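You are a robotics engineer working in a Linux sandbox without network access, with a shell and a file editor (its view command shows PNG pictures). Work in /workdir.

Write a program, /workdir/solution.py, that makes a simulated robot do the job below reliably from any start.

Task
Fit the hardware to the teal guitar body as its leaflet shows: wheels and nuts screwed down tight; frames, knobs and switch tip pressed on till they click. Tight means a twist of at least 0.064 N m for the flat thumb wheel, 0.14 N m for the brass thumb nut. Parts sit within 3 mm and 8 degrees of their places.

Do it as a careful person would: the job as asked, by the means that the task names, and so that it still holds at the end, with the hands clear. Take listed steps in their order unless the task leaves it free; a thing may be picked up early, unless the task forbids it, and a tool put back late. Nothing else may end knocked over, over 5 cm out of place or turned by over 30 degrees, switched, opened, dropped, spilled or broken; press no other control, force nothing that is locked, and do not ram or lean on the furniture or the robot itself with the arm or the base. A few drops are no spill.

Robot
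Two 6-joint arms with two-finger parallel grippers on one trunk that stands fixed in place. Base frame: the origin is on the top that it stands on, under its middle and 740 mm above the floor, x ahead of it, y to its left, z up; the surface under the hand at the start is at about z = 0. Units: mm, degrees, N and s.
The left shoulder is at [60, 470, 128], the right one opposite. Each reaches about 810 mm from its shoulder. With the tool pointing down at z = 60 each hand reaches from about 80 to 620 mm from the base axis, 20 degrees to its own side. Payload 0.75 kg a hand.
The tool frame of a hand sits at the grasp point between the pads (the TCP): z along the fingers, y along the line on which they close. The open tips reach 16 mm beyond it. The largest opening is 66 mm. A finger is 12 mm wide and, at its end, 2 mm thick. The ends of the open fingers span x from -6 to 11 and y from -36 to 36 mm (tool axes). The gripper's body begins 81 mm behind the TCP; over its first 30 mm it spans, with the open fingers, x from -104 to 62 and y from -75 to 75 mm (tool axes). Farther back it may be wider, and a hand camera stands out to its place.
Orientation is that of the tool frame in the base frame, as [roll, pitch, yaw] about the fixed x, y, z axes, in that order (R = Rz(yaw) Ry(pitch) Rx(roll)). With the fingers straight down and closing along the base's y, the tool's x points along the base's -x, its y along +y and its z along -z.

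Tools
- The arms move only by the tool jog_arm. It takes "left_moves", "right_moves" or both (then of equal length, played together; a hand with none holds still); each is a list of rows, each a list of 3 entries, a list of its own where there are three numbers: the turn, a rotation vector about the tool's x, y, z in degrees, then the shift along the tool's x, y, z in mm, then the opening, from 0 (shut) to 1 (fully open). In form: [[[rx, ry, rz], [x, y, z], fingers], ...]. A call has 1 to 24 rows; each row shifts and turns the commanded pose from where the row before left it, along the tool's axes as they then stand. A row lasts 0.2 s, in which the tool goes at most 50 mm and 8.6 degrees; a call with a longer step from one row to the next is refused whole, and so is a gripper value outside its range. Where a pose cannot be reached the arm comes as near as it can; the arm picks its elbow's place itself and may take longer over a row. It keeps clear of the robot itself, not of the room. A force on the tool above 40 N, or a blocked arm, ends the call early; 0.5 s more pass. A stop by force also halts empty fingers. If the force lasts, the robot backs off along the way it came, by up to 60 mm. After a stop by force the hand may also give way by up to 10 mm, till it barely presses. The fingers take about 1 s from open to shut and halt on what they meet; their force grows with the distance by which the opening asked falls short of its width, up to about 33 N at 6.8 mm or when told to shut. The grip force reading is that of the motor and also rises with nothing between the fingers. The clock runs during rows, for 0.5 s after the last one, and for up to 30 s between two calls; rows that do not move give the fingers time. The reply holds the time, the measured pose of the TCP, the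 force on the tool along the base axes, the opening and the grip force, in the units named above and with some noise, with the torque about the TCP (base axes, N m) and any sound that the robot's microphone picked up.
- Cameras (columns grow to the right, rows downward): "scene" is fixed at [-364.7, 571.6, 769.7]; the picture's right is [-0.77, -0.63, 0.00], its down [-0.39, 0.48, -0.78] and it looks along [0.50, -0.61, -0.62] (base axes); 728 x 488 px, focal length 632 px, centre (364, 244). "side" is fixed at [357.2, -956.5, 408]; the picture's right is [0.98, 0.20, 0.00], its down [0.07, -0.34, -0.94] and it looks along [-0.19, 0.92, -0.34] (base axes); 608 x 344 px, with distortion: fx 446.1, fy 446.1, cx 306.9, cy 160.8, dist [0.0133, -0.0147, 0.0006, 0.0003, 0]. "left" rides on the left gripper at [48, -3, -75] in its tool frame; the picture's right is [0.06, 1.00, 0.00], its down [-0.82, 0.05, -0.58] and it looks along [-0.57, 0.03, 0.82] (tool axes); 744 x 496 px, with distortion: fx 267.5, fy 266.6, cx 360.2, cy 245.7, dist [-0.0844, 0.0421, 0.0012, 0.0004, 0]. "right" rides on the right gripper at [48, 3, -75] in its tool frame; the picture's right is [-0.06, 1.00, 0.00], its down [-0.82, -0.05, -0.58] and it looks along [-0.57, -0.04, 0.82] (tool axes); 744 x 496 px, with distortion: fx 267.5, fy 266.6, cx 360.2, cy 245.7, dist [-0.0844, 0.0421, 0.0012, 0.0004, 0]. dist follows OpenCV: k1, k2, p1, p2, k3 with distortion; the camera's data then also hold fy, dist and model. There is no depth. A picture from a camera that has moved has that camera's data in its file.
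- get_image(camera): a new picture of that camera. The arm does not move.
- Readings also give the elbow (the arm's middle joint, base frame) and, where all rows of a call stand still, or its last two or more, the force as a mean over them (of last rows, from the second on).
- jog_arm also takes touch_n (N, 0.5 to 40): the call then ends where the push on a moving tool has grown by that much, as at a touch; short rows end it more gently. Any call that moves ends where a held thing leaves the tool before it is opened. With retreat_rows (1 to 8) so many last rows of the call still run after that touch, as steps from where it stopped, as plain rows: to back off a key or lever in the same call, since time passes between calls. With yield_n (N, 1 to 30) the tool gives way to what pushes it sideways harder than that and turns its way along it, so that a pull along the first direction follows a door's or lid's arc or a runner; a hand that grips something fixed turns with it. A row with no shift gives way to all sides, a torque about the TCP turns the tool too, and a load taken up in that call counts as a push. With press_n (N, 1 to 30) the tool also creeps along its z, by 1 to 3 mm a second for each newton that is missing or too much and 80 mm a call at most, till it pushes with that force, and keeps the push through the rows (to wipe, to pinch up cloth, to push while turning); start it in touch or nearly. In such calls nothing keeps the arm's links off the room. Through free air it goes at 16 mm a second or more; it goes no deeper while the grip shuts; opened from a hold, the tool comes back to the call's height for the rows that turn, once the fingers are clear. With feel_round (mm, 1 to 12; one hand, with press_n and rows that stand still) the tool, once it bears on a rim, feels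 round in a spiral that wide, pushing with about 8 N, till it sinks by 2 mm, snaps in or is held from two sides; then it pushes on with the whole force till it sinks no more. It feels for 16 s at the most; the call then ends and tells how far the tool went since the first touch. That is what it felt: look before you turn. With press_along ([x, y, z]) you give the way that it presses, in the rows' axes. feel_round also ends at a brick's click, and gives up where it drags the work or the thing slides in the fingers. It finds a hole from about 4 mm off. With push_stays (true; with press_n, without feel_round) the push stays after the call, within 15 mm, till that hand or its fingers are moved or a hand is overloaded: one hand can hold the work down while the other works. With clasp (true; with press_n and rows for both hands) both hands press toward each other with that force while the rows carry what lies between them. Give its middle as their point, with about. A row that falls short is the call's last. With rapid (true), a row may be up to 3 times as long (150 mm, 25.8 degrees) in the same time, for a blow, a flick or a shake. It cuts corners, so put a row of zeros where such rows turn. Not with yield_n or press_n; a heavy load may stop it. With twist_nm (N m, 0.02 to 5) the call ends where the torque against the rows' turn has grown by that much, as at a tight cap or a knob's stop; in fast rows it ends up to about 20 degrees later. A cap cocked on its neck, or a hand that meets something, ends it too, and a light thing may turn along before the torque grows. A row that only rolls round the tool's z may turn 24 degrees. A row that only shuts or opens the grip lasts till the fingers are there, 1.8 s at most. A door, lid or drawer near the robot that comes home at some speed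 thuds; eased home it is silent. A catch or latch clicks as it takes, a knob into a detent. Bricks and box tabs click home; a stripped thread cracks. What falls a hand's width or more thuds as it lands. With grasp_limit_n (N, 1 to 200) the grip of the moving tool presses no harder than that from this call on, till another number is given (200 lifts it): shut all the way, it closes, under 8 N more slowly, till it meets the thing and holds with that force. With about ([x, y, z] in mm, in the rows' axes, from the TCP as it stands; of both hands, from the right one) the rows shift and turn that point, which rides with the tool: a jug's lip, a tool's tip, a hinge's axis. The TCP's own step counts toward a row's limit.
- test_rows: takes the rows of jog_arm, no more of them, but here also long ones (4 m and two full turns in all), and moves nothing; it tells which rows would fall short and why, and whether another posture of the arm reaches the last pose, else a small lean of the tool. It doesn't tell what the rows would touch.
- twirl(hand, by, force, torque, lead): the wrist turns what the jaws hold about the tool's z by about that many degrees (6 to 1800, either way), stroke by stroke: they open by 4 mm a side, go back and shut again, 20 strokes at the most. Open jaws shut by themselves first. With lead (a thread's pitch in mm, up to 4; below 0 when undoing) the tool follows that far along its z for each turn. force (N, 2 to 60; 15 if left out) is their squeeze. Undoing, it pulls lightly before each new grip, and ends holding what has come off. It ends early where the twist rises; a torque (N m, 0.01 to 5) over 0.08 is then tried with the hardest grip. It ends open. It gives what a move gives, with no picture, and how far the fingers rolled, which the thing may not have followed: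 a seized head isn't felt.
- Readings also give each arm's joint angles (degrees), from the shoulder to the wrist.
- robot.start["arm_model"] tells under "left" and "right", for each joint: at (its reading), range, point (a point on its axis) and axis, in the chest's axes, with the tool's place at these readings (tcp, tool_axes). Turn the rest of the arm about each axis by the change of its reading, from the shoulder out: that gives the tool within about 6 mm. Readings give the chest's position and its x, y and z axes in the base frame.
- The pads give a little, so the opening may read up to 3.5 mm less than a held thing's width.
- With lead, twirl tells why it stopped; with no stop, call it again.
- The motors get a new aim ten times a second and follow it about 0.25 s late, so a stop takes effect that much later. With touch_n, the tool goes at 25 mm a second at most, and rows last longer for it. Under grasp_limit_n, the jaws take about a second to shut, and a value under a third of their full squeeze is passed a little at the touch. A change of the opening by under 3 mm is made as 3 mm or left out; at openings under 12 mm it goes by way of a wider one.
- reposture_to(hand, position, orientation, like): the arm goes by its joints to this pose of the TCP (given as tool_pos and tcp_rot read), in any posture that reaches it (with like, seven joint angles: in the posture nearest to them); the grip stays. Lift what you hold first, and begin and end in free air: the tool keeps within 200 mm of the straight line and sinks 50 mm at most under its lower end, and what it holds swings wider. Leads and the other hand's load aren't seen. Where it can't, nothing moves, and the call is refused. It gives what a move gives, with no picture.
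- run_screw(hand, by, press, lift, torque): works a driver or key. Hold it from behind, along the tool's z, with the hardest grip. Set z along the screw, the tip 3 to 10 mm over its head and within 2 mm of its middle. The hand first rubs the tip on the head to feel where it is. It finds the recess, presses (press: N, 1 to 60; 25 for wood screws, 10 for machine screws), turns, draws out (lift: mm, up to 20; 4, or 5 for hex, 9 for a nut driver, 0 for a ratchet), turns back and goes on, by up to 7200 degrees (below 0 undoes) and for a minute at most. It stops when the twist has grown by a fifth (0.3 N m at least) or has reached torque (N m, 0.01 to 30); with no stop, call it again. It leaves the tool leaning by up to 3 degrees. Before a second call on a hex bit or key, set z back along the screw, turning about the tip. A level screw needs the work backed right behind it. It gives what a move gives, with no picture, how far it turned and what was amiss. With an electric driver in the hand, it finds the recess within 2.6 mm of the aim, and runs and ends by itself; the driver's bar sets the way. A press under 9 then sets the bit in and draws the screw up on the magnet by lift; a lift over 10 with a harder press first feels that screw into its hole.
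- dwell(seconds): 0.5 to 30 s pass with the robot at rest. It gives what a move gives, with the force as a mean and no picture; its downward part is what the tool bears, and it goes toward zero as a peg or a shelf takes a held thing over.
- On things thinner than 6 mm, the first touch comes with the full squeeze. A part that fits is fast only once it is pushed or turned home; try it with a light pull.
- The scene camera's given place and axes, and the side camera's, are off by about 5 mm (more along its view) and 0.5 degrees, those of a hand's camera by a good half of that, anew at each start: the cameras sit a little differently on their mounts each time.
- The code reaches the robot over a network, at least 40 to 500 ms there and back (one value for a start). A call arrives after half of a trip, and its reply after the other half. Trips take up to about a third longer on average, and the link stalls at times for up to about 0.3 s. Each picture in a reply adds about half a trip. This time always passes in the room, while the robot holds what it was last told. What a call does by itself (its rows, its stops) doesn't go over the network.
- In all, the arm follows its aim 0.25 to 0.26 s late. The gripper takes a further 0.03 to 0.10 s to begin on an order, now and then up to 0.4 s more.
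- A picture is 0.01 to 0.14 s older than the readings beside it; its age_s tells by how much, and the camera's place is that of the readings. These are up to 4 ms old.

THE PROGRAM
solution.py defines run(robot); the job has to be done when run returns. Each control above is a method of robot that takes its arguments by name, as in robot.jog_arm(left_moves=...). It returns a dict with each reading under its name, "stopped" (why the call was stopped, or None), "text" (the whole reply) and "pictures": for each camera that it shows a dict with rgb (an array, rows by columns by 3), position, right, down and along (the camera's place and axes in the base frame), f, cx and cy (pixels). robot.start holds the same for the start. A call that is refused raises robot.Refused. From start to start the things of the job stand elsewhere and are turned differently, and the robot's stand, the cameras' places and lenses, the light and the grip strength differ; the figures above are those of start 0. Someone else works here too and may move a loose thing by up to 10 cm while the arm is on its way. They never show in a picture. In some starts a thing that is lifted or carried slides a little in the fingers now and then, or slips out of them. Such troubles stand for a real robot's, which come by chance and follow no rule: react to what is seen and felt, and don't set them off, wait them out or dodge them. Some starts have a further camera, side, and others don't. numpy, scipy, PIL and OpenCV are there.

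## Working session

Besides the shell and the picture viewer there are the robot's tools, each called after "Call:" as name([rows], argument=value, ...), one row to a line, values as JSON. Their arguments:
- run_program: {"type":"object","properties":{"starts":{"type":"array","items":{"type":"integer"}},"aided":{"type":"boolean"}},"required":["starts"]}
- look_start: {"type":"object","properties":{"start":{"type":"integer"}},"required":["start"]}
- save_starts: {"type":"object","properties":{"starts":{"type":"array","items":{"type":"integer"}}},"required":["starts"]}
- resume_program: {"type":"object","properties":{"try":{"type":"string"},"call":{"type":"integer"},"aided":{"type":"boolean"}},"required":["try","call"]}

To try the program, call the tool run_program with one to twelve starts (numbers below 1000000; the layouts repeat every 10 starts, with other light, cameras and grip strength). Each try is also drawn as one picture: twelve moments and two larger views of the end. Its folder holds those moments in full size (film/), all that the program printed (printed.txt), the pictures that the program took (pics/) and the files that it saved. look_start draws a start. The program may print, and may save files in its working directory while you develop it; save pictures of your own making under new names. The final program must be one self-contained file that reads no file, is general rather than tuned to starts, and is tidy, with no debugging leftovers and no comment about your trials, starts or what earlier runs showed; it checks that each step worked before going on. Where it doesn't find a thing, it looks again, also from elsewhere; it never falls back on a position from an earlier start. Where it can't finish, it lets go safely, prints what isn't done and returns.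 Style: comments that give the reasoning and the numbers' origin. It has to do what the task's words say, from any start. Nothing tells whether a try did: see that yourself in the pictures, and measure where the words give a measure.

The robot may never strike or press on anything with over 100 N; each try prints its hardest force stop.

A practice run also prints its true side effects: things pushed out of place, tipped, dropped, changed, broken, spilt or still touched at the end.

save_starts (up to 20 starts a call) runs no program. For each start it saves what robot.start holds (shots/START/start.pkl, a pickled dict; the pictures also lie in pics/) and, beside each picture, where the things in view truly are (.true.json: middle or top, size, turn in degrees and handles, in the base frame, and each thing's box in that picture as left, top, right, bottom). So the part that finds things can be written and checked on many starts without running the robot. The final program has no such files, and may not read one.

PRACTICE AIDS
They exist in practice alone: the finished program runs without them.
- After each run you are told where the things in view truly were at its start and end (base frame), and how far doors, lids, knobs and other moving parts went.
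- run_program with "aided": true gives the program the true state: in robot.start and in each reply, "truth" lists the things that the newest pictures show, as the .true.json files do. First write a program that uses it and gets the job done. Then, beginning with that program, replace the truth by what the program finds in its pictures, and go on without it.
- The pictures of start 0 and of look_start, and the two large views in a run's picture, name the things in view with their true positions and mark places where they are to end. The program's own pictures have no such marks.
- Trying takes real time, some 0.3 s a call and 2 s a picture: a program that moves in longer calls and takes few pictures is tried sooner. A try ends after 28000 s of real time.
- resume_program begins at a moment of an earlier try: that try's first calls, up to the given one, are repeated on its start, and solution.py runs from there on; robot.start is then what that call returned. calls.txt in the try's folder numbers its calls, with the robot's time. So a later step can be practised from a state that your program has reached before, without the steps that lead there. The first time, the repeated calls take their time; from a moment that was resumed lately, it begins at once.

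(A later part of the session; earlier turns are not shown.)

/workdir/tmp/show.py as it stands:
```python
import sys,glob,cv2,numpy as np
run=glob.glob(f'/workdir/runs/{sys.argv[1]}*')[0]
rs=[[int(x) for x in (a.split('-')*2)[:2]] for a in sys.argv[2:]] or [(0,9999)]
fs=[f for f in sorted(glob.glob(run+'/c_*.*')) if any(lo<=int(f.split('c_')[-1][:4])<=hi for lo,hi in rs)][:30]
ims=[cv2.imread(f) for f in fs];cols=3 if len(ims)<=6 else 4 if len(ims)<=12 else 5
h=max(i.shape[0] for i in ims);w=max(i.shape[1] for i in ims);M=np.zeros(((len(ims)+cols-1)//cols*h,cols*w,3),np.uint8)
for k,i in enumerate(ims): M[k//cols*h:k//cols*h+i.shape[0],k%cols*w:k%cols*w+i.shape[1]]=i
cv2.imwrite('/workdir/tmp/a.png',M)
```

View /workdir/tmp/a.png

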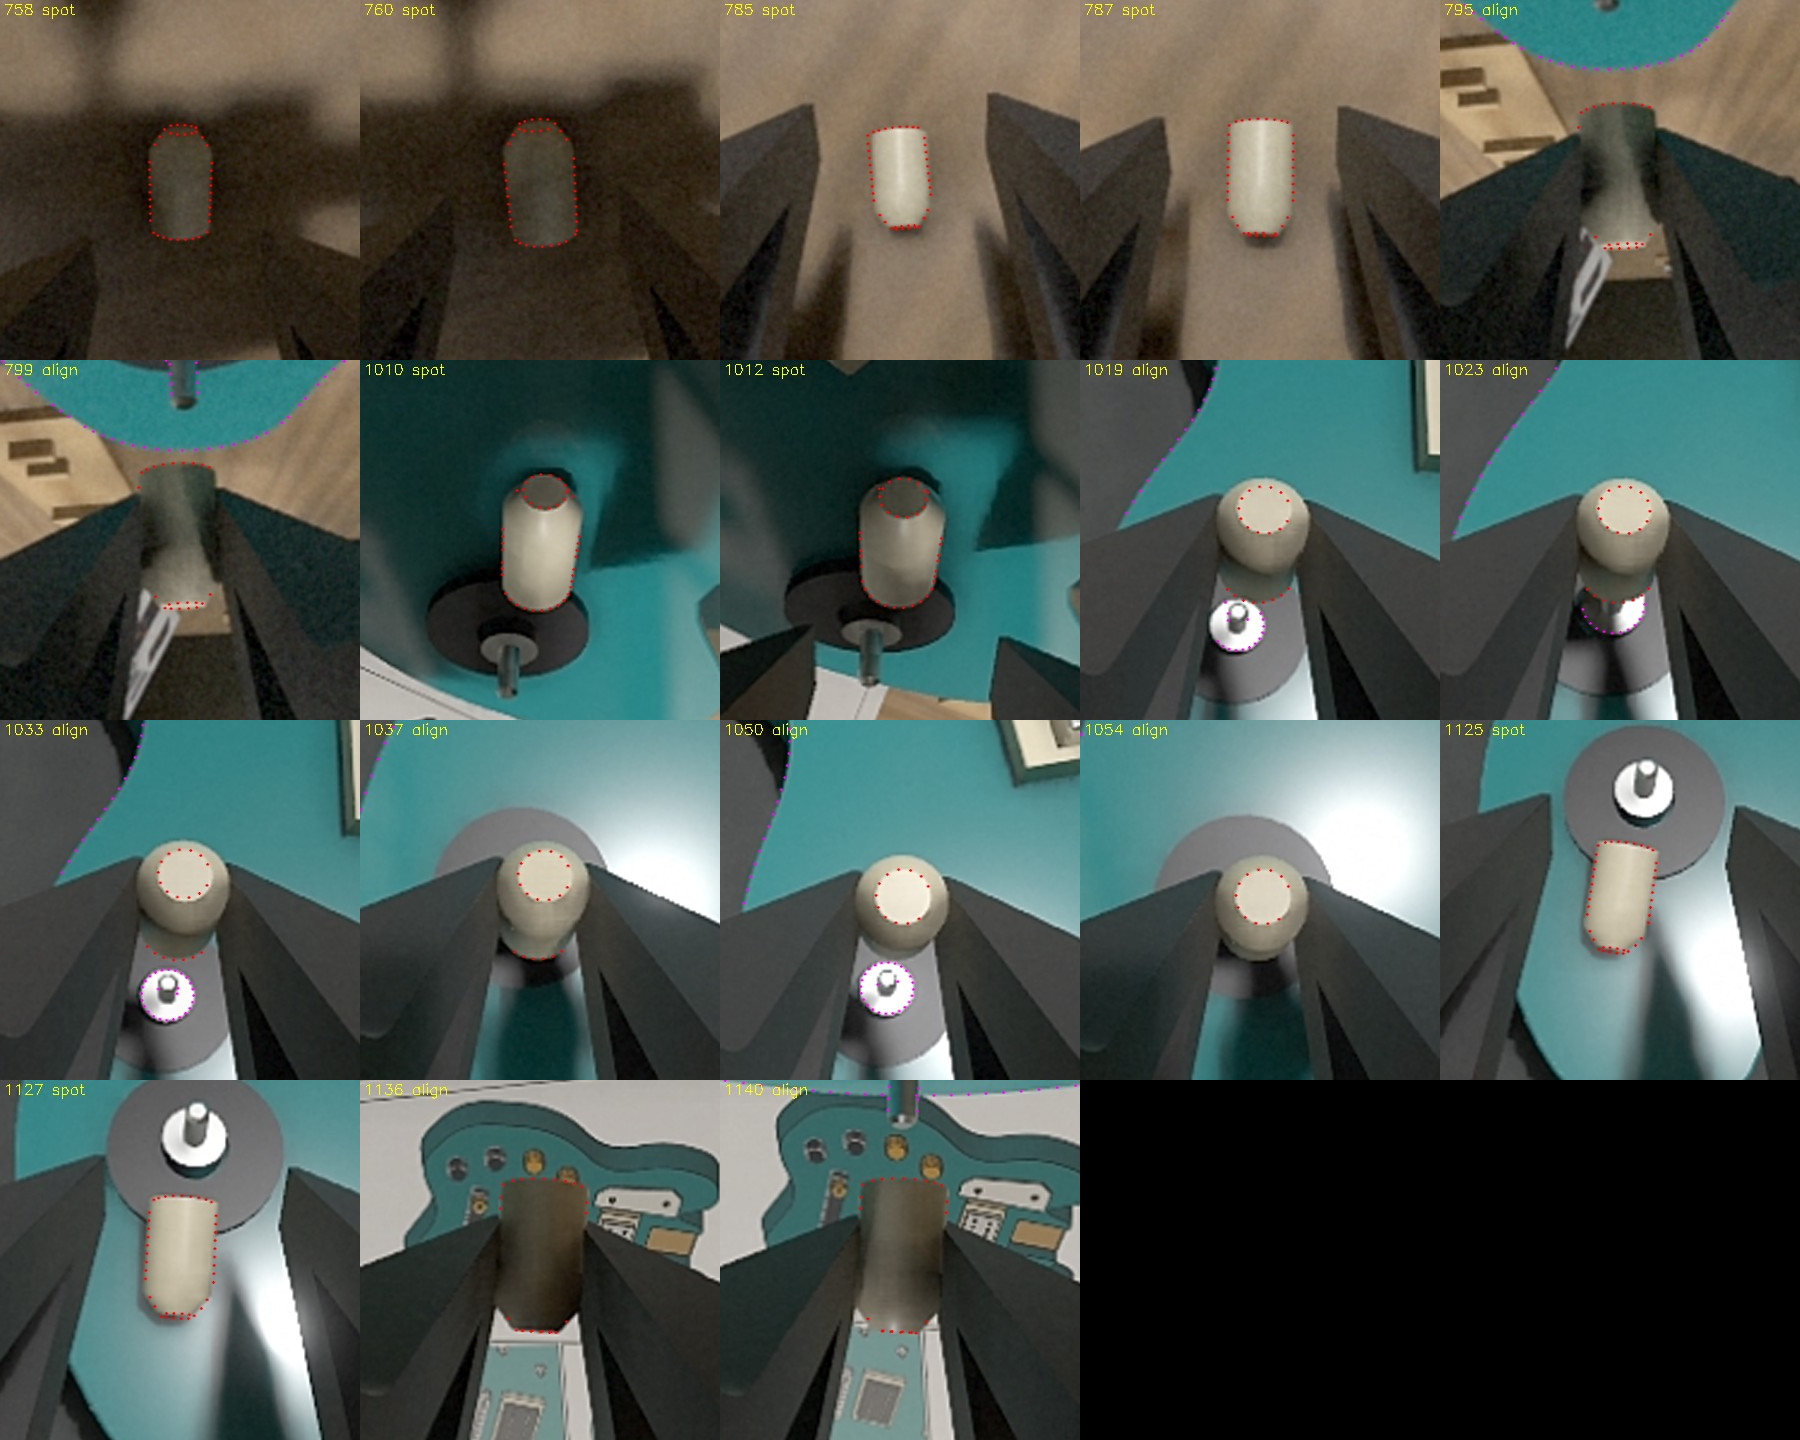

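```bash
cd /workdir; for s in 21 22 25 26 28; do echo "--- $s"; awk '/===== 12/{p=1} /===== 13/{p=0} p' runs/022_start$s/notes.txt | grep -E "plan.*fit|hover|lower|felt|push|went|TROUBLE|reset" | grep -v "left [01]\.[0-9] " | cut -c1-170; done
```

```text
--- 21
[876]     lower 7.0 [ 0.34 -0.16  3.49] [0.1 1.4 6.5]
[878]     lower 7.0 [ 0.34 -1.61  1.62] [ 0.91 -1.81 10.96]
[880]     lower 7.0 [ 0.73 -1.51  1.53] [ 0.8  -2.18 11.07]
[884] plan switch tip right 8.5 (510.7 -291.0 6.3|90.0 0.0 0.0) tool (510.7 -312.1 15.6|0.0 40.0 -90.0) fit 
[904] hover [-0.05 -1.2   4.11]
[905]     lower 7.0 [ 0.71  0.1  -1.34] [-3.8 -5.3  2.7]
[907]     lower 7.0 [ 0.51 -0.67 -5.74] [1.6  6.07 7.27]
[909]     lower 7.0 [-0.07  0.47 -9.02] [3.79 9.09 7.73]
[911]     lower 7.0 [  0.02  -0.04 -11.09] [3.69 7.93 9.25]
[913]     lower 7.0 [ -0.14   0.02 -11.06] [ 3.21  7.61 10.32]
[913] lowered [  0.32  -0.23 -11.06] of 10.3 
--- 22
[735] plan switch tip right 8.9 (231.5 -272.5 6.3|90.0 0.0 44.1) tool (243.6 -285.1 19.6|0.0 -45.0 134.1) fit 
[772]     lower 2.5 [-0.64  0.45  3.17] [-0.3  1.2  1.9]
[773]     lower 2.5 [-0.72 -0.23  0.81] [0.6 1.3 2.7]
[774]     lower 2.5 [-0.15 -0.23 -1.06] [-0.3  1.1  1.6]
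[778]     lower 2.5 [-1.94 -1.58 -1.65] [4.93 2.68 7.09]
[782] plan switch tip right 8.4 (262.8 -352.5 6.3|90.0 0.0 30.0) tool (273.4 -370.8 15.6|-0.0 40.0 -60.0) fit 
[801] hover [-0.15  0.47  2.25]
[804]     lower 7.0 [ 0.79  0.52 -0.87] [ 1.44  4.31 10.84]
[807]     lower 7.0 [ 1.03 -0.12 -0.87] [ 3.81  6.44 10.63]
[808]   <  press_n=5 feel_round=3 press_along=[0.73 0.04 0.68] the right went: [6.2, -5.9, -10.4] | row 10: sank [cmd=meas]
[808] felt [  6.92  -6.38 -11.59] [-1.15 -1.61  7.21]
[809]     lower 7.0 [  2.56   0.21 -16.23] [7.  7.9 0.4]
[809] lowered [  9.48  -6.17 -16.23] of 10.3 
[810] push 12 [-1.1  -3.13  0.11] [ 4.88  8.37 16.33] 11.0 []
[811] push 16 [-1.44 -3.76 -0.06] [-0.37  3.77 21.06] 11.0 []
[812] push 20 [-1.29 -5.4  -1.57] [-1.6   2.92 25.23] 11.0 []
[813] push 24 [-1.46 -5.99 -1.94] [-0.47  4.8  32.59] 11.0 []
[827] TROUBLE it is not between the fingers
[850] TROUBLE it is not between the fingers
[898] TROUBLE it is not between the fingers
[956] hover [-1.13 -0.45  2.07]
[958]     lower 7.0 [-1.31 -0.67  1.55] [-2.15 -0.33  7.98]
[959]   <  press_n=5 feel_round=3 press_along=[-0.15  0.    0.99] the left went: [-12.5, -5.0, -16.4] | row 10: sank [cmd=meas]
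[959] felt [-14.06  -4.92 -15.  ] [ 0.29 -0.09  6.81]
[959] lowered [-14.06  -4.92 -15.  ] of 10.3 
[960] push 12 [-0.   -0.17 -0.15] [-2.5  -0.47 13.91] 11.0 []
[961] push 16 [-0.12 -0.45 -0.49] [-0.15 -2.68 19.5 ] 11.0 []
[962] push 20 [-0.25 -0.43 -2.2 ] [-3.64  0.   19.45] 11.0 []
[963] push 24 [ 0.72  1.24 -8.46] [ 0.53 -4.81 21.12] 10.6 []
[964] push 28 [ 0.77  1.3  -8.78] [-2.46 -2.52 30.18] 10.6 []
[974] TROUBLE it is not between the fingers
[1008] plan switch tip left 8.2 (412.4 83.7 48.0|90.0 -0.0 -47.0) tool (400.3 72.4 62.1|-0.0 -40.0 43.0) fit 
[1024] hover [ 0.22 -0.32  2.52]
[1025]     lower 7.0 [ 1.21 -0.7  -1.73] [ 1.5 -1.4  3.3]
[1027]     lower 7.0 [ 0.73  0.23 -6.26] [ 5.73 -8.07  7.41]
[1029]     lower 7.0 [ 0.17 -0.14 -6.78] [ 5.28 -7.74  9.32]
[1029] lowered [ 0.9   0.09 -6.78] of 10.3 
[1029] TROUBLE it did not go onto its place
[1038] hover [-0.33 -1.01  3.69]
[1040]     lower 7.0 [-0.23 -0.98  0.84] [ 0.27 -3.57 10.74]
[1042]     lower 7.0 [ 0.76  1.45 -2.73] [ 2.78 -5.34  6.9 ]
[1044]     lower 7.0 [ 0.61  0.1  -4.34] [ 4.08 -7.19  9.35]
[1046]     lower 7.0 [-0.1   0.03 -4.45] [ 4.42 -6.83  9.29]
[1046] lowered [ 1.27  1.58 -4.45] of 10.3 
[1046] TROUBLE it did not go onto its place
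[1055] hover [ 0.8  -0.54  3.8 ]
[1057]     lower 7.0 [1.18 3.12 1.98] [ 1.94 -3.41 10.55]
[1059]     lower 7.0 [ 2.85  7.51 -2.7 ] [ 3.45 -4.63  7.75]
[1060]   <  press_n=5 feel_round=3 press_along=[-0.44  0.03  0.9 ] the left went: [1.9, 5.5, -7.2] | row 10: sank [cmd=meas]
[1060] felt [  4.97  13.22 -10.75] [ 2.01 -0.98  7.09]
[1061]     lower 7.0 [  1.02   1.32 -14.96] [-7.3  5.7  3. ]
[1061] lowered [  5.98  14.55 -14.96] of 10.3 
[1062] push 12 [ 0.27  4.53 -3.99] [ 1.51 -4.97 14.25] 10.8 []
[1063] push 16 [ 0.03  4.65 -3.98] [ 2.41 -6.82 23.34] 10.8 []
[1064] push 20 [-0.29  4.4  -3.9 ] [ 1.91 -8.39 27.4 ] 10.8 []
[1065] push 24 [-0.51  4.34 -3.9 ] [ 1.06 -9.83 33.53] 10.8 []
[1077] TROUBLE it is not between the fingers
[1123] plan switch tip left 8.1 (436.1 108.0 48.2|90.0 -0.0 173.8) tool (438.4 129.6 56.7|0.0 45.0 83.8) fit 
[1141] hover [-0.12  0.48  3.69]
[1142]     lower 7.0 [ 0.04  0.26 -1.07] [-0.5  3.8  4.2]
[1144]     lower 7.0 [ 0.04 -0.14 -1.5 ] [ 2.48 -1.71 10.32]
[1145]   <  press_n=5 feel_round=3 press_along=[0.83 0.03 0.55] the left went: [3.8, -0.3, -5.9] | row 10: sank [cmd=meas]
[1145] felt [ 3.34 -0.13 -7.97] [-0.68  1.08  7.44]
[1148]     lower 7.0 [ -0.73   0.39 -12.89] [ 8.21 -6.11 11.07]
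[1150]     lower 7.0 [  0.01  -0.49 -13.4 ] [ 5.94 -4.03  9.24]
[1150] lowered [  2.62  -0.23 -13.4 ] of 10.3 
--- 25
[861]     lower 7.0 [ 0.32 -0.77 -0.79] [1.4 1.3 3.3]
[863]     lower 7.0 [ 0.39 -0.68 -1.23] [ 1.01 -1.62 11.19]
[867] plan switch tip right 8.5 (515.6 -351.6 6.3|90.0 0.0 -30.0) tool (505.1 -369.9 15.6|0.0 40.0 -120.0) fit 
[887] hover [-0.89  0.4   3.16]
[888]     lower 7.0 [ 0.41  0.86 -0.5 ] [2.  1.5 4.3]
[890]     lower 7.0 [-0.22  2.29 -4.91] [1.3 0.6 6.7]
[893]     lower 7.0 [  0.28  -0.01 -11.68] [ 5.7  11.03  6.02]
[895]     lower 7.0 [  0.05   0.03 -12.07] [ 7.24 11.91  8.36]
[895] lowered [  0.12   2.31 -12.07] of 10.3 
--- 26
[861]     lower 7.0 [ 0.34  0.85 -0.29] [ 0.5 -0.1  2.2]
[863]     lower 7.0 [-0.81  0.5  -2.51] [-0.45 -0.75  7.29]
[865]     lower 7.0 [-0.55  0.23 -2.64] [ 0.46 -0.37  7.49]
[869] plan switch tip right 8.5 (517.7 -364.5 6.3|90.0 0.0 -120.0) tool (499.4 -353.9 15.6|-0.0 40.0 150.0) fit 
[877] plan switch tip right 8.5 (515.8 -364.3 5.6|90.0 0.0 -119.6) tool (497.4 -353.9 15.5|-0.0 40.0 150.4) fit 
[894] hover [0.63 0.1  3.16]
[896]     lower 7.0 [ 0.54  2.23 -1.  ] [0.8 0.8 7.2]
[899]     lower 7.0 [ 0.53  1.57 -1.18] [ 2.94  5.54 10.55]
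[900]   <  press_n=5 feel_round=3 press_along=[0.79 0.05 0.61] the right went: [0.2, -1.2, -1.9] | row 10: sank [cmd=meas]
[900] felt [ 0.14  0.23 -2.91] [-1.64 -0.37  7.36]
[903]     lower 7.0 [ 0.4   2.6  -5.85] [2.13 5.47 9.98]
[905]     lower 7.0 [-0.05 -0.17 -5.78] [ 2.54  5.38 11.13]
[905] lowered [ 0.49  2.66 -5.78] of 10.3 
[905] TROUBLE it did not go onto its place
[916] hover [ 0.64 -0.6   3.55]
[917]     lower 7.0 [ 1.49  0.3  -0.41] [-0.3 -0.5  3.4]
[919]     lower 7.0 [ 1.66 -0.51 -1.39] [ 0.16  2.45 10.33]
[920]   <  press_n=5 feel_round=3 press_along=[0.84 0.05 0.54] the right went: [-0.8, 2.2, -6.0] | row 10: sank [cmd=meas]
[920] felt [ 0.54  1.4  -7.12] [-0.59  0.46  7.29]
[922]     lower 7.0 [  0.55  -0.34 -12.49] [ 6.31 11.24  6.08]
[924]     lower 7.0 [ -0.24   0.16 -12.82] [4.15 7.65 8.73]
[924] lowered [  0.86   1.23 -12.82] of 10.3 
--- 28
[843] plan switch tip right 8.4 (480.8 -304.6 6.1|90.0 0.0 44.9) tool (495.7 -319.5 15.6|-0.0 40.0 -45.1) fit 
[863] hover [-0.35  0.66  2.68]
[864]     lower 7.0 [ 0.32  1.09 -1.01] [2.9 2.8 3.3]
[866]     lower 7.0 [ 1.09  1.98 -4.62] [1.3 1.3 5.2]
[868]     lower 7.0 [-0.36 -0.55 -7.7 ] [0.97 5.33 7.  ]
[871]     lower 7.0 [ -0.18  -0.61 -12.18] [ 4.53  9.36 11.12]
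[873]     lower 7.0 [  0.43  -0.01 -12.27] [5.76 9.08 9.24]
[873] lowered [  0.99   0.8  -12.27] of 10.3 
```

```bash
cd /workdir; cat > tmp/ins.sh <<'E'
#!/bin/bash
# ins.sh RUN STEPREGEX : insertion details
cd /workdir
for d in runs/$1*; do echo "--- $d"; awk -v re="===== ($2) " '/=====/{p=($0 ~ re)} p' $d/notes.txt | grep -E "=====|hover|lower|felt|push|went|TROUBLE|reset|pull" | cut -c1-150; done
E
chmod +x tmp/ins.sh; tmp/ins.sh 022_start25 "13|14|16"; tmp/ins.sh 022_start28 "13|15"; tmp/ins.sh 022_start22 16;  tmp/ins.sh 022_start26 2
```

```text
--- runs/022_start25
[898] ===== 13 black knob  
[916] hover [-0.84  0.06  3.78]
[917]     lower 5.7 [ 0.76 -0.62 -0.21] [0.6 0.6 9.6]
[919]     lower 5.7 [ 0.43 -1.04 -0.22] [ 0.19 -0.23  8.14]
[920]   <  press_n=5 feel_round=3 press_along=[-0.01  0.01  1.  ] the right went: [-0.5, 2.4, -8.7] | row 10: sank [cmd=meas]
[920] felt [-0.36  0.9  -8.8 ] [-0.52 -1.33  7.03]
[922]     lower 5.8 [-0.08 -0.3  -9.02] [ 0.5  -0.19  8.6 ]
[922] lowered [-0.44  0.59 -9.02] of 8.9 T[231.0, -144.0] yaw -113.0 tilt 1 z [45.0, 62.0]
[923] push 12 [-0.1  0.  -0.1] [ 1.03  1.86 13.83] 23.8 []
[924] push 16 [-0.21  0.11 -1.  ] [ 2.17  3.16 16.46] 23.8 ['snap']
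[927] ===== 14 black knob  
[945] hover [ 1.38 -0.62  2.99]
[946]     lower 5.2 [ 1.66 -0.67 -0.71] [ 1.3 -0.2 10. ]
[948]     lower 5.2 [ 1.66 -0.7  -0.75] [ 1.22  2.85 10.09]
[949]   <  press_n=5 feel_round=3 press_along=[0. 0. 1.] the right went: [-1.9, 1.9, -8.8] | row 10: sank [cmd=meas]
[949] felt [-0.36  0.79 -9.55] [ 0.06 -0.54  7.07]
[951]     lower 5.2 [ 0.09 -0.26 -9.67] [1.3  1.74 9.72]
[951] lowered [-0.27  0.53 -9.67] of 8.9 T[255.0, -188.0] yaw 169.0 tilt 0 z [45.0, 61.0]
[952] push 12 [-0.3  -0.32 -0.19] [ 0.52  0.77 13.29] 23.2 []
[953] push 16 [-0.3  -0.45 -0.27] [ 0.29  0.94 15.48] 23.2 []
[954] push 20 [-0.12  0.01 -1.2 ] [ 2.88  4.12 17.4 ] 23.2 ['snap']
[987] ===== 16 gold knob  
[1005] hover [-1.11 -0.6   3.09]
[1006]     lower 7.0 [ 0.11 -0.76 -3.84] [-0.9  0.1  3.2]
[1008]     lower 7.0 [-0.2  -0.22 -5.14] [-0.43 -0.97  8.9 ]
[1010]     lower 7.0 [-0.06  0.02 -5.12] [-0.11 -1.25  8.35]
[1010] lowered [-0.15 -0.97 -5.12] of 8.9 T[229.0, -94.0] yaw 143.0 tilt 0 z [45.0, 61.0]
[1010] TROUBLE it did not go onto its place
[1012] ===== 16 gold knob held 
[1020] hover [-0.78  0.24  4.12]
[1022]     lower 7.0 [-0.49  0.53  4.05] [ 1.18  1.21 13.82]
[1023]   <  press_n=5 feel_round=3 press_along=[-0.08  0.01  1.  ] the right went: [0.5, -2.6, -8.7] | row 10: sank [cmd=meas]
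[1023] felt [-0.23 -2.42 -4.46] [0.01 0.29 7.42]
[1025]     lower 7.0 [-0.1   0.44 -4.7 ] [ 0.49  0.32 11.05]
[1025] lowered [-0.34 -1.98 -4.7 ] of 8.9 T[229.0, -94.0] yaw 144.0 tilt 0 z [45.0, 61.0]
[1025] TROUBLE it did not go onto its place
[1027] ===== 16 gold knob held 
[1034] hover [-0.23  0.06  2.78]
[1036]     lower 7.0 [-0.9  -0.15 -4.05] [0.89 1.18 0.65]
[1038]     lower 7.0 [ 0.25  0.46 -7.08] [ 0.84 -0.11  9.03]
[1040]     lower 7.0 [ 0.02  0.02 -7.18] [ 0.69 -0.89  9.9 ]
[1040] lowered [-0.63  0.33 -7.18] of 8.9 T[229.0, -94.0] yaw 174.0 tilt 0 z [45.0, 61.0]
[1041] push 12 [-0.03 -0.12 -0.06] [ 1.45  1.38 13.41] 23.2 []
[1042] push 16 [-0.13 -0.22 -0.26] [ 1.8   0.24 16.33] 23.2 []
[1043] push 20 [ 0.32 -0.04 -1.17] [ 2.64  1.09 19.88] 23.2 ['snap']
--- runs/022_start28
[876] ===== 13 black knob  
[896] hover [-1.2  -0.13  3.68]
[897]     lower 5.8 [-1.47 -0.93  0.36] [-1.6 -0.3  8.9]
[900]     lower 5.8 [-1.66 -0.95  0.22] [-0.91 -0.55  9.02]
[901]   <  press_n=5 feel_round=3 press_along=[-0.01  0.    1.  ] the right went: [0.7, 1.4, -0.1]
[902] reset [0.07 0.02 0.01] [-0.5 -0.4  7.3]
[902] felt [-1.05 -0.01  0.2 ] [-0.5 -0.4  7.3]
[904]     lower 5.8 [ 0.01  0.09 -0.21] [ 1.86  2.76 18.61]
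[904] lowered [-1.04  0.08 -0.21] of 8.9 T[227.0, -146.0] yaw -38.0 tilt 2 z [53.0, 71.0]
[904] TROUBLE it did not go onto its place
[906] ===== 13 black knob held 
[915] hover [-1.63 -0.66  2.52]
[917]     lower 5.9 [-2.08 -1.09  0.26] [0.74 0.78 7.04]
[919]     lower 5.9 [-1.54 -0.4   0.24] [-0.15 -0.78  6.64]
[920]   <  press_n=5 feel_round=3 press_along=[-0.03  0.01  1.  ] the right went: [1.7, 0.8, -8.8]
[921] reset [-0.  -0.1  0.1] [ 0.3 -0.1  7.5]
[921] felt [ 0.41  0.26 -8.52] [ 0.3 -0.1  7.5]
[923]     lower 5.9 [ 0.08 -0.03 -9.88] [ 0.92 -0.37 16.1 ]
[925]     lower 5.9 [  0.23   0.14 -10.72] [ 0.09 -2.42 16.45]
[925] lowered [  0.72   0.38 -10.72] of 8.9 T[229.0, -146.0] yaw -37.0 tilt 0 z [44.0, 60.0]
[953] ===== 15 gold knob  
[972] hover [-1.19 -0.34  3.17]
[975]     lower 7.0 [-0.22 -1.    0.72] [ 0.28 -0.85  6.98]
[977]     lower 7.0 [-0.22 -0.88  0.7 ] [2.56 4.81 7.54]
[978]   <  press_n=5 feel_round=3 press_along=[-0.26  0.    0.96] the right went: [1.2, 2.1, -8.9] | row 10: sank [cmd=meas]
[978] felt [ 0.81  0.83 -8.39] [-0.18 -0.33  6.77]
[980]     lower 7.0 [-0.03 -0.16 -8.63] [ 0.9  -0.16 10.75]
[980] lowered [ 0.78  0.67 -8.63] of 8.9 T[247.0, -51.0] yaw 82.0 tilt 1 z [45.0, 62.0]
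[981] push 12 [ 0.14 -0.29 -0.7 ] [ 1.6  -0.24 15.4 ] 23.8 ['snap']
--- runs/022_start22
[1239] ===== 16 gold knob  
[1256] hover [ 0.04 -0.88  3.67]
[1258]     lower 7.0 [1.08 0.92 3.57] [ 1.11  1.38 11.99]
[1259]   <  press_n=5 feel_round=3 press_along=[-0.08  0.    1.  ] the right went: [-1.3, -2.1, -5.3] | row 10: sank [cmd=meas]
[1259] felt [-0.37 -1.4  -2.01] [ 0.22 -0.25  7.04]
[1261]     lower 7.0 [-0.07 -0.03 -2.32] [-0.5   0.54  8.35]
[1261] lowered [-0.44 -1.44 -2.32] of 8.9 T[229.0, -93.0] yaw -80.0 tilt 11 z [46.0, 68.0]
[1261] TROUBLE it did not go onto its place
[1263] ===== 16 gold knob held 
[1270] hover [-0.06  0.22  3.34]
[1272]     lower 7.0 [-0.08  0.03 -1.11] [1.13 3.18 6.78]
[1274]     lower 7.0 [-0.12  0.02 -1.29] [ 1.46  3.22 11.31]
[1275]   <  press_n=5 feel_round=3 press_along=[-0.05 -0.01  1.  ] the right went: [0.3, -0.3, -0.2]
[1276] reset [-0.01  0.   -0.1 ] [ 0.2 -0.2  8.1]
[1276] felt [-0.07 -0.13 -1.65] [ 0.2 -0.2  8.1]
[1278]     lower 7.0 [ -0.78  -2.06 -11.3 ] [0.17 0.32 7.85]
[1280]     lower 7.0 [  0.04   0.31 -11.52] [ 0.07  1.16 18.03]
[1280] lowered [ -0.81  -1.88 -11.52] of 8.9 T[228.0, -94.0] yaw -81.0 tilt 0 z [45.0, 61.0]
[1281] push 12 [-0.02  0.02 -0.01] [ 0.62  0.01 22.2 ] 22.4 []
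[1282] push 16 [-0.01 -0.08 -0.01] [ 0.97  1.99 27.26] 22.4 []
[1283] push 20 [-0.01 -0.08 -0.01] [ 0.24 -0.41 30.46] 22.4 []
[1295] push 12 [-0.33 -0.21 -0.11] [ 0.53  0.98 11.89] 23.8 []
[1296] push 16 [-0.33 -0.21 -0.2 ] [ 0.9   2.45 15.34] 23.8 []
[1297] push 20 [-0.13 -0.01 -1.2 ] [ 2.4   4.76 19.19] 23.8 ['snap']
--- runs/022_start26
[199] ===== 2 pickup frame  
[218] hover [-0.63  0.24  2.93]
[220]     lower 7.0 [-1.32  0.79 -0.37] [ 2.06  0.66 10.38]
[222]     lower 7.0 [-1.54 -0.21 -0.67] [2.4  1.03 9.32]
[223]   <  press_n=5 feel_round=3 press_along=[-0.32  0.    0.95] the left went: [-3.7, 2.1, -5.9] | row 10: sank [cmd=meas]
[223] felt [-5.72  2.27 -6.88] [1.64 0.55 7.21]
[225]     lower 7.0 [ 0.45 -0.55 -7.75] [ 2.91 -1.92 10.12]
[225] lowered [-5.27  1.73 -7.75] of 15.3 T[335.0, 28.0] yaw 91.0 tilt 11 z [42.0, 69.0]
[225] TROUBLE it did not go onto its place
[227] ===== 2 pickup frame held 
[234] hover [0.79 0.11 2.29]
[236]     lower 7.0 [ 0.38  0.08 -0.36] [ 3.1  -3.23 10.24]
[238]     lower 7.0 [-0.11  0.55 -0.3 ] [ 2.7  -2.53  9.98]
[239]   <  press_n=5 feel_round=3 press_along=[-0.15 -0.01  0.99] the left went: [0.6, 1.1, -14.4] | row 10: sank [cmd=meas]
[239] felt [  0.1    1.86 -15.01] [ 3.85 -3.2   5.18]
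[241]     lower 7.0 [  0.21  -0.71 -15.19] [ 1.98 -1.17 10.94]
[241] lowered [  0.3    1.15 -15.19] of 15.3 T[340.0, 28.0] yaw 90.0 tilt 0 z [43.0, 52.0]
[242] push 12 [-0.48  0.55 -0.06] [ 4.62 -5.42 14.75] 45.8 []
[243] push 16 [-0.54  0.77 -0.19] [ 2.55  0.09 16.03] 45.8 []
[244] push 20 [ 0.08  0.62 -1.23] [ 6.75 -6.2  18.95] 46.0 ['snap']
```

```bash
cd /workdir; python3 tmp/show.py 022_start22 832-846 903-912 941-954
```

```text
(no output)
```

View /workdir/tmp/a.png

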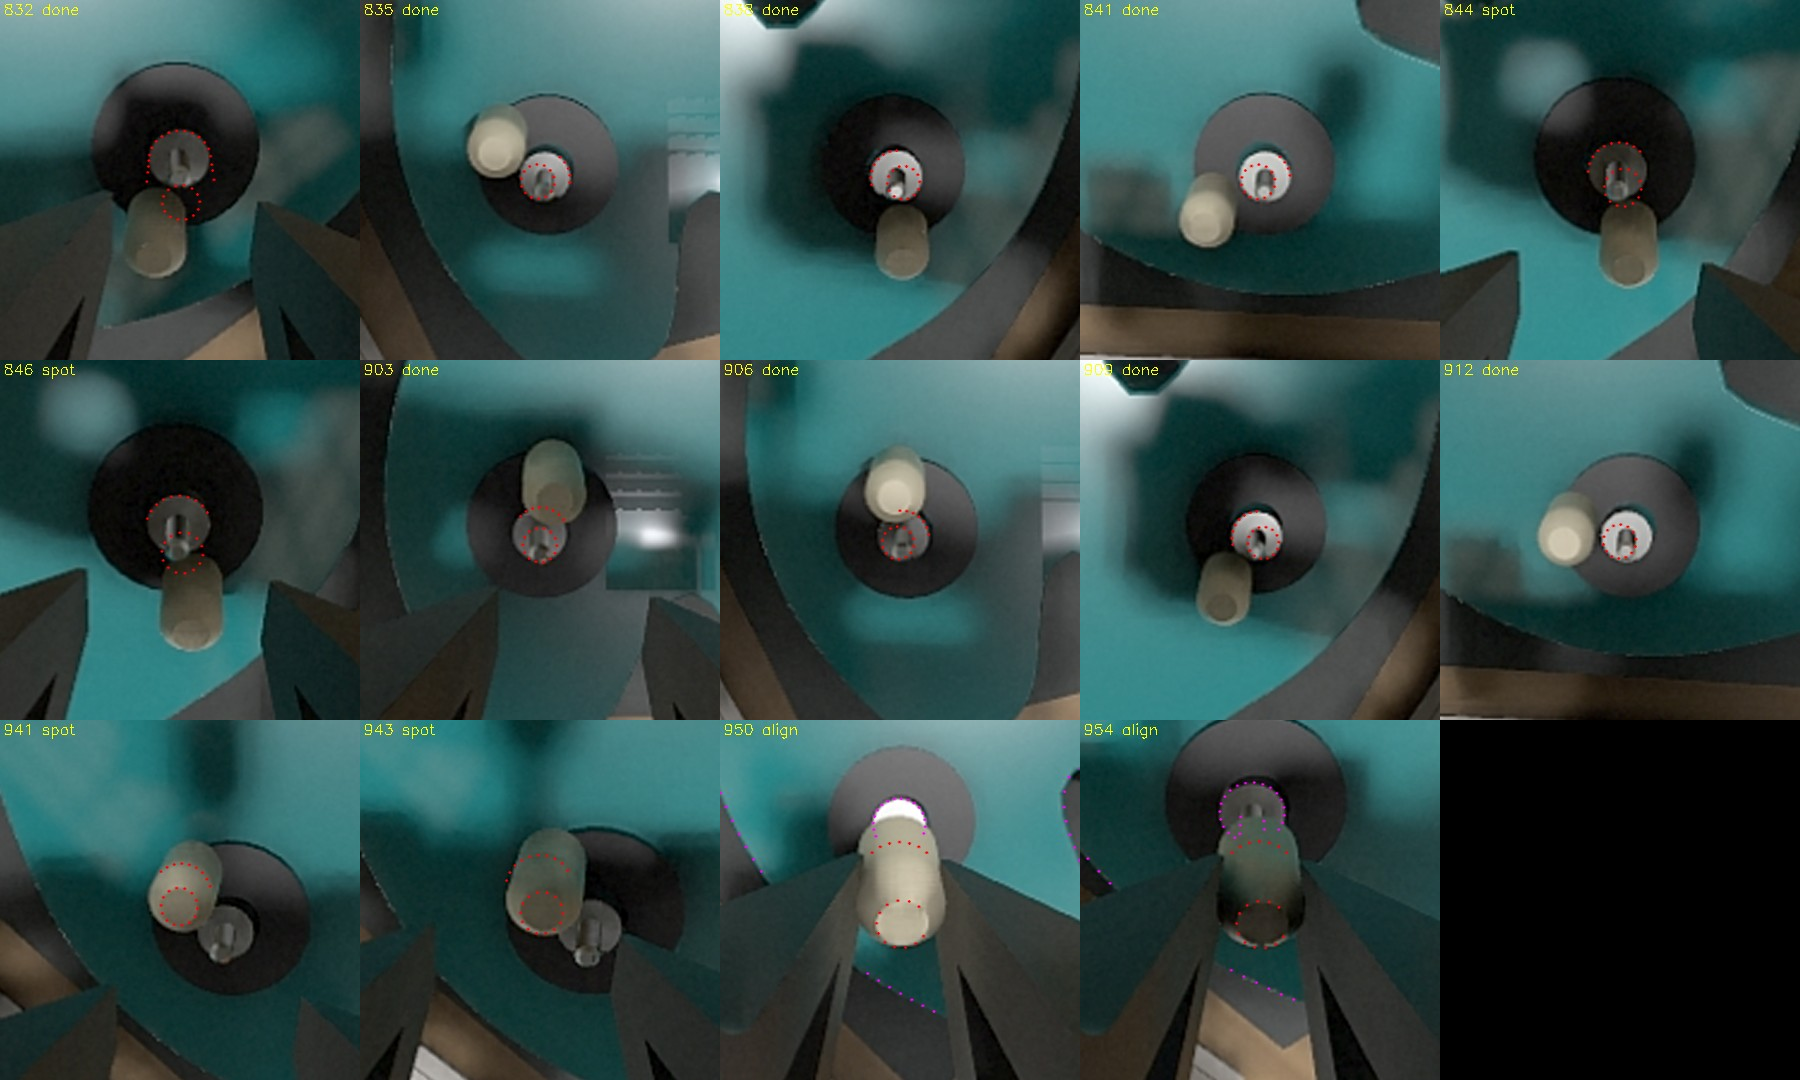

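```bash
cd /workdir; awk -F'[][]' '$2>=535 && $2<=560' runs/022_start28/notes.txt | cut -c1-260; python3 - <<'E'
import pickle,numpy as np
L=pickle.load(open('runs/022_start28/log.pkl','rb'))
for n,name,k,r in L:
    if 547<=n<=553 and name=='jog_arm':
        rows=k.get('right_moves') or k.get('left_moves'); print(n,len(rows),np.round(rows[0][0],2),np.round(rows[0][1],2),{a:b for a,b in k.items() if 'moves' not in a},r['right_joint angles'])
E
echo; for s in 21 22 25 26 28; do echo $s; grep "in hand" runs/022_start$s/notes.txt | python3 -c "
import sys,re
last=-9
for l in sys.stdin:
    n=int(l[1:l.index(']')]); v=[float(x) for x in re.findall(r'-?\d+\.\d+',l)[:7]]
    if max(map(abs,v[:3]))>2.2 or max(map(abs,v[3:6]))>4: 
        if n-last>6: print('   ',l.strip())
        last=n
"; done
```

```text
[536]   again [ 0.28 -0.54 -0.22]
[538] stroke left 1676 tw 0.09 w 16.7 [3.5 2.3 5.6] T[297.0, -155.0] yaw 8.0 tilt 0 z [62.0, 74.0]
[542]   body (0.16 0.01 -0.11|0.01 0.06 -0.04) 0.93 116
[542] regrip [ 2.38 -2.18 -2.64] T[297.0, -155.0] yaw 8.0 tilt 0 z [62.0, 74.0]
[549]   again [-1.42 -2.13  0.7 ]
[551] REFUSED jog_arm row 1 steps farther than a row can; nothing moved
[551] TROUBLE a move was refused (row 1 steps farther than a row can; nothing moved)
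[555] ===== 8 thumb nut  placed
[557]   body (-0.20 -0.11 -0.12|-0.13 -0.19 0.07) 0.97 127
[557] regrip [  2.04   0.86 -26.69] T[297.0, -155.0] yaw 12.0 tilt 0 z [62.0, 74.0]
547 7 [0.9  1.22 0.12] [  4.96  -4.69 -18.81] {} [54.9, 11.5, 0.0, 104.5, -1.5, 62.3, -159.2]
548 7 [ 0.23  1.55 -0.01] [  7.16   5.35 -19.42] {} [54.0, 11.3, 0.0, 104.6, -1.7, 62.1, -159.9]
549 7 [ 0.6   1.17 -0.36] [  2.36  -7.52 -18.84] {} [54.8, 11.3, 0.0, 104.8, -1.4, 62.0, -159.8]
550 4 [-0.  0. -0.] [0. 0. 0.] {} [54.7, 11.5, 0.0, 104.8, -1.6, 62.3, -159.8]
552 2 [0.16 0.16 0.24] [ 2.1   1.71 -6.25] {} [54.7, 11.5, 0.0, 104.8, -1.6, 62.3, -159.8]
553 2 [ 0.   0.  -0.1] [-0.08 -0.06 -0.1 ] {} [54.6, 11.6, 0.0, 104.8, -1.5, 62.3, -159.9]

21
    [240] in hand (-2.13 -0.03 4.98|-0.15 1.67 -0.04) 0.73 332 w 45.9
    [522] in hand (-1.36 -0.05 1.01|-0.06 -6.31 -0.01) 0.9 42 w 17.4
    [872] in hand (0.14 0.07 -0.49|-0.00 -20.87 0.08) 0.95 20 w 11.4
22
    [952] in hand (0.99 -0.20 3.67|0.76 14.24 0.03) 0.81 48 w 11.0
    [1035] in hand (3.14 0.10 -0.27|-0.17 17.54 -0.09) 0.89 36 w 11.2
    [1050] in hand (2.98 -0.03 -1.03|-0.04 16.36 -0.04) 1.0 12 w 11.2
    [1136] in hand (1.64 0.10 1.13|-0.13 11.12 0.12) 0.96 25 w 11.0
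25
26
    [229] in hand (0.17 0.07 -0.98|0.55 11.42 0.05) 0.85 326 w 45.8
    [889] in hand (0.23 0.03 3.06|-0.07 -3.57 0.06) 0.88 26 w 11.0
    [909] in hand (0.79 -0.00 -3.69|0.01 4.68 -0.02) 0.87 23 w 10.8
28
```

```bash
cd /workdir; python3 - <<'E'
import pickle,numpy as np,glob
v=[]
for f in glob.glob('runs/02[12]_*/log.pkl'):
    for n,name,k,r in pickle.load(open(f,'rb')):
        if name=='jog_arm' and 'about' in k:
            rows=k.get('right_moves') or k.get('left_moves'); a=abs(rows[0][0][2]); x=k['about'][0]
            if a>8.6: v.append((2*abs(x)*np.sin(np.radians(a/2)),a,x))
v.sort(); print(len(v)); print(np.round(v[-8:],2))
E
grep -h "again" runs/022*/notes.txt | wc -l;  grep -h "regrip \[" runs/022*/notes.txt | wc -l; grep -h "tight" runs/022*/notes.txt | cut -c1-170
```

```text
352
[[ 1.71 22.81  4.33]
 [ 1.71 20.42  4.83]
 [ 1.72 22.74  4.36]
 [ 1.73 22.83  4.36]
 [ 1.82 23.47  4.47]
 [ 1.89 23.65  4.62]
 [ 1.92 22.8   4.87]
 [ 1.93 22.83  4.87]]
71
107
[343] tight -13 [0.12, 0.11, 0.12, 0.15, 0.15, 0.15, 0.22, 0.22, 0.23, 0.22, 0.22, 0.32] 16.8 x 3.1 T[303.0, -104.0] yaw -69.0 tilt 0 z [46.0, 52.0]
[420] tight -14 [0.11, 0.14, 0.14, 0.17, 0.16, 0.13, 0.22, 0.19, 0.2, 0.15, 0.24, 0.35] 16.8 x 3.0 T[377.0, -104.0] yaw -68.0 tilt 0 z [46.0, 52.0]
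[664] tight -50 [0.16, 0.14, 0.16, 0.17, 0.2, 0.23, 0.19, 0.25, 0.25, 0.3, 0.32, 0.37] 16.8 x 4.1 T[296.0, -155.0] yaw -43.0 tilt 0 z [57.0, 69.0]
[796] tight -47 [0.14, 0.14, 0.16, 0.14, 0.19, 0.23, 0.24, 0.25, 0.23, 0.26, 0.32, 0.39] 16.8 x 2.6 T[376.0, -156.0] yaw 94.0 tilt 0 z [57.0, 69.0]
[325] tight -10 [0.1, 0.13, 0.12, 0.13, 0.17, 0.19, 0.2, 0.16, 0.22, 0.23, 0.25, 0.32] 16.6 x 3.5 T[303.0, -104.0] yaw -52.0 tilt 0 z [46.0, 52.0]
[409] tight -14 [0.06, 0.1, 0.12, 0.14, 0.14, 0.17, 0.19, 0.2, 0.23, 0.2, 0.16, 0.31] 16.8 x 3.0 T[377.0, -104.0] yaw -69.0 tilt 0 z [46.0, 52.0]
[566] tight -26 [0.14, 0.17, 0.18, 0.12, 0.1, 0.2, 0.23, 0.24, 0.3, 0.29, 0.33, 0.38] 16.8 x 1.6 T[298.0, -152.0] yaw -93.0 tilt 0 z [57.0, 69.0]
[675] tight -50 [0.13, 0.13, 0.13, 0.18, 0.12, 0.15, 0.22, 0.25, 0.31, 0.33, 0.34, 0.42] 16.8 x 1.2 T[379.0, -153.0] yaw 48.0 tilt 0 z [57.0, 69.0]
[362] tight -11 [0.12, 0.07, 0.11, 0.11, 0.15, 0.1, 0.14, 0.22, 0.2, 0.18, 0.25, 0.35] 16.6 x 2.1 T[303.0, -104.0] yaw -50.0 tilt 0 z [46.0, 52.0]
[443] tight -17 [0.08, 0.12, 0.13, 0.12, 0.22, 0.15, 0.19, 0.22, 0.2, 0.25, 0.28, 0.44] 16.8 x 3.0 T[376.0, -105.0] yaw -70.0 tilt 0 z [46.0, 52.0]
[654] tight -26 [0.12, 0.11, 0.12, 0.16, 0.19, 0.12, 0.19, 0.27, 0.34, 0.3, 0.33, 0.39] 16.7 x 2.6 T[298.0, -153.0] yaw 113.0 tilt 0 z [57.0, 69.0]
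[779] tight -26 [0.12, 0.13, 0.17, 0.16, 0.2, 0.21, 0.21, 0.23, 0.28, 0.28, 0.34, 0.43] 16.8 x 3.1 T[380.0, -153.0] yaw 68.0 tilt 0 z [57.0, 69.0]
[356] tight -1 [0.17, 0.16, 0.19, 0.17, 0.19, 0.21, 0.2, 0.19, 0.2, 0.28, 0.37] 16.8 x 2.0 T[301.0, -106.0] yaw -40.0 tilt 0 z [46.0, 52.0]
[432] tight -17 [0.14, 0.09, 0.09, 0.11, 0.12, 0.17, 0.12, 0.21, 0.23, 0.21, 0.25, 0.41] 16.8 x 2.5 T[374.0, -107.0] yaw -69.0 tilt 0 z [46.0, 52.0]
[641] tight -65 [0.16, 0.17, 0.1, 0.17, 0.17, 0.19, 0.21, 0.23, 0.26, 0.33, 0.35, 0.38] 16.8 x 2.5 T[294.0, -155.0] yaw -89.0 tilt 0 z [57.0, 69.0]
[783] tight -33 [0.16, 0.19, 0.16, 0.16, 0.22, 0.21, 0.25, 0.25, 0.25, 0.29, 0.36, 0.41] 16.8 x 3.2 T[375.0, -157.0] yaw 110.0 tilt 0 z [57.0, 69.0]
[361] tight -14 [0.12, 0.1, 0.13, 0.16, 0.15, 0.16, 0.17, 0.19, 0.18, 0.17, 0.23, 0.34] 16.7 x 3.3 T[301.0, -107.0] yaw -53.0 tilt 0 z [46.0, 52.0]
[440] tight -13 [0.09, 0.11, 0.1, 0.13, 0.15, 0.19, 0.18, 0.15, 0.18, 0.17, 0.2, 0.37] 16.7 x 4.5 T[375.0, -107.0] yaw -67.0 tilt 0 z [46.0, 52.0]
[637] tight -44 [0.16, 0.09, 0.16, 0.19, 0.16, 0.14, 0.2, 0.2, 0.27, 0.24, 0.34, 0.41] 16.7 x 4.4 T[296.0, -155.0] yaw 110.0 tilt 0 z [57.0, 69.0]
[754] tight -23 [0.14, 0.08, 0.15, 0.15, 0.22, 0.16, 0.19, 0.26, 0.22, 0.35, 0.31, 0.43] 16.7 x 4.8 T[377.0, -156.0] yaw -154.0 tilt 0 z [57.0, 69.0]
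```

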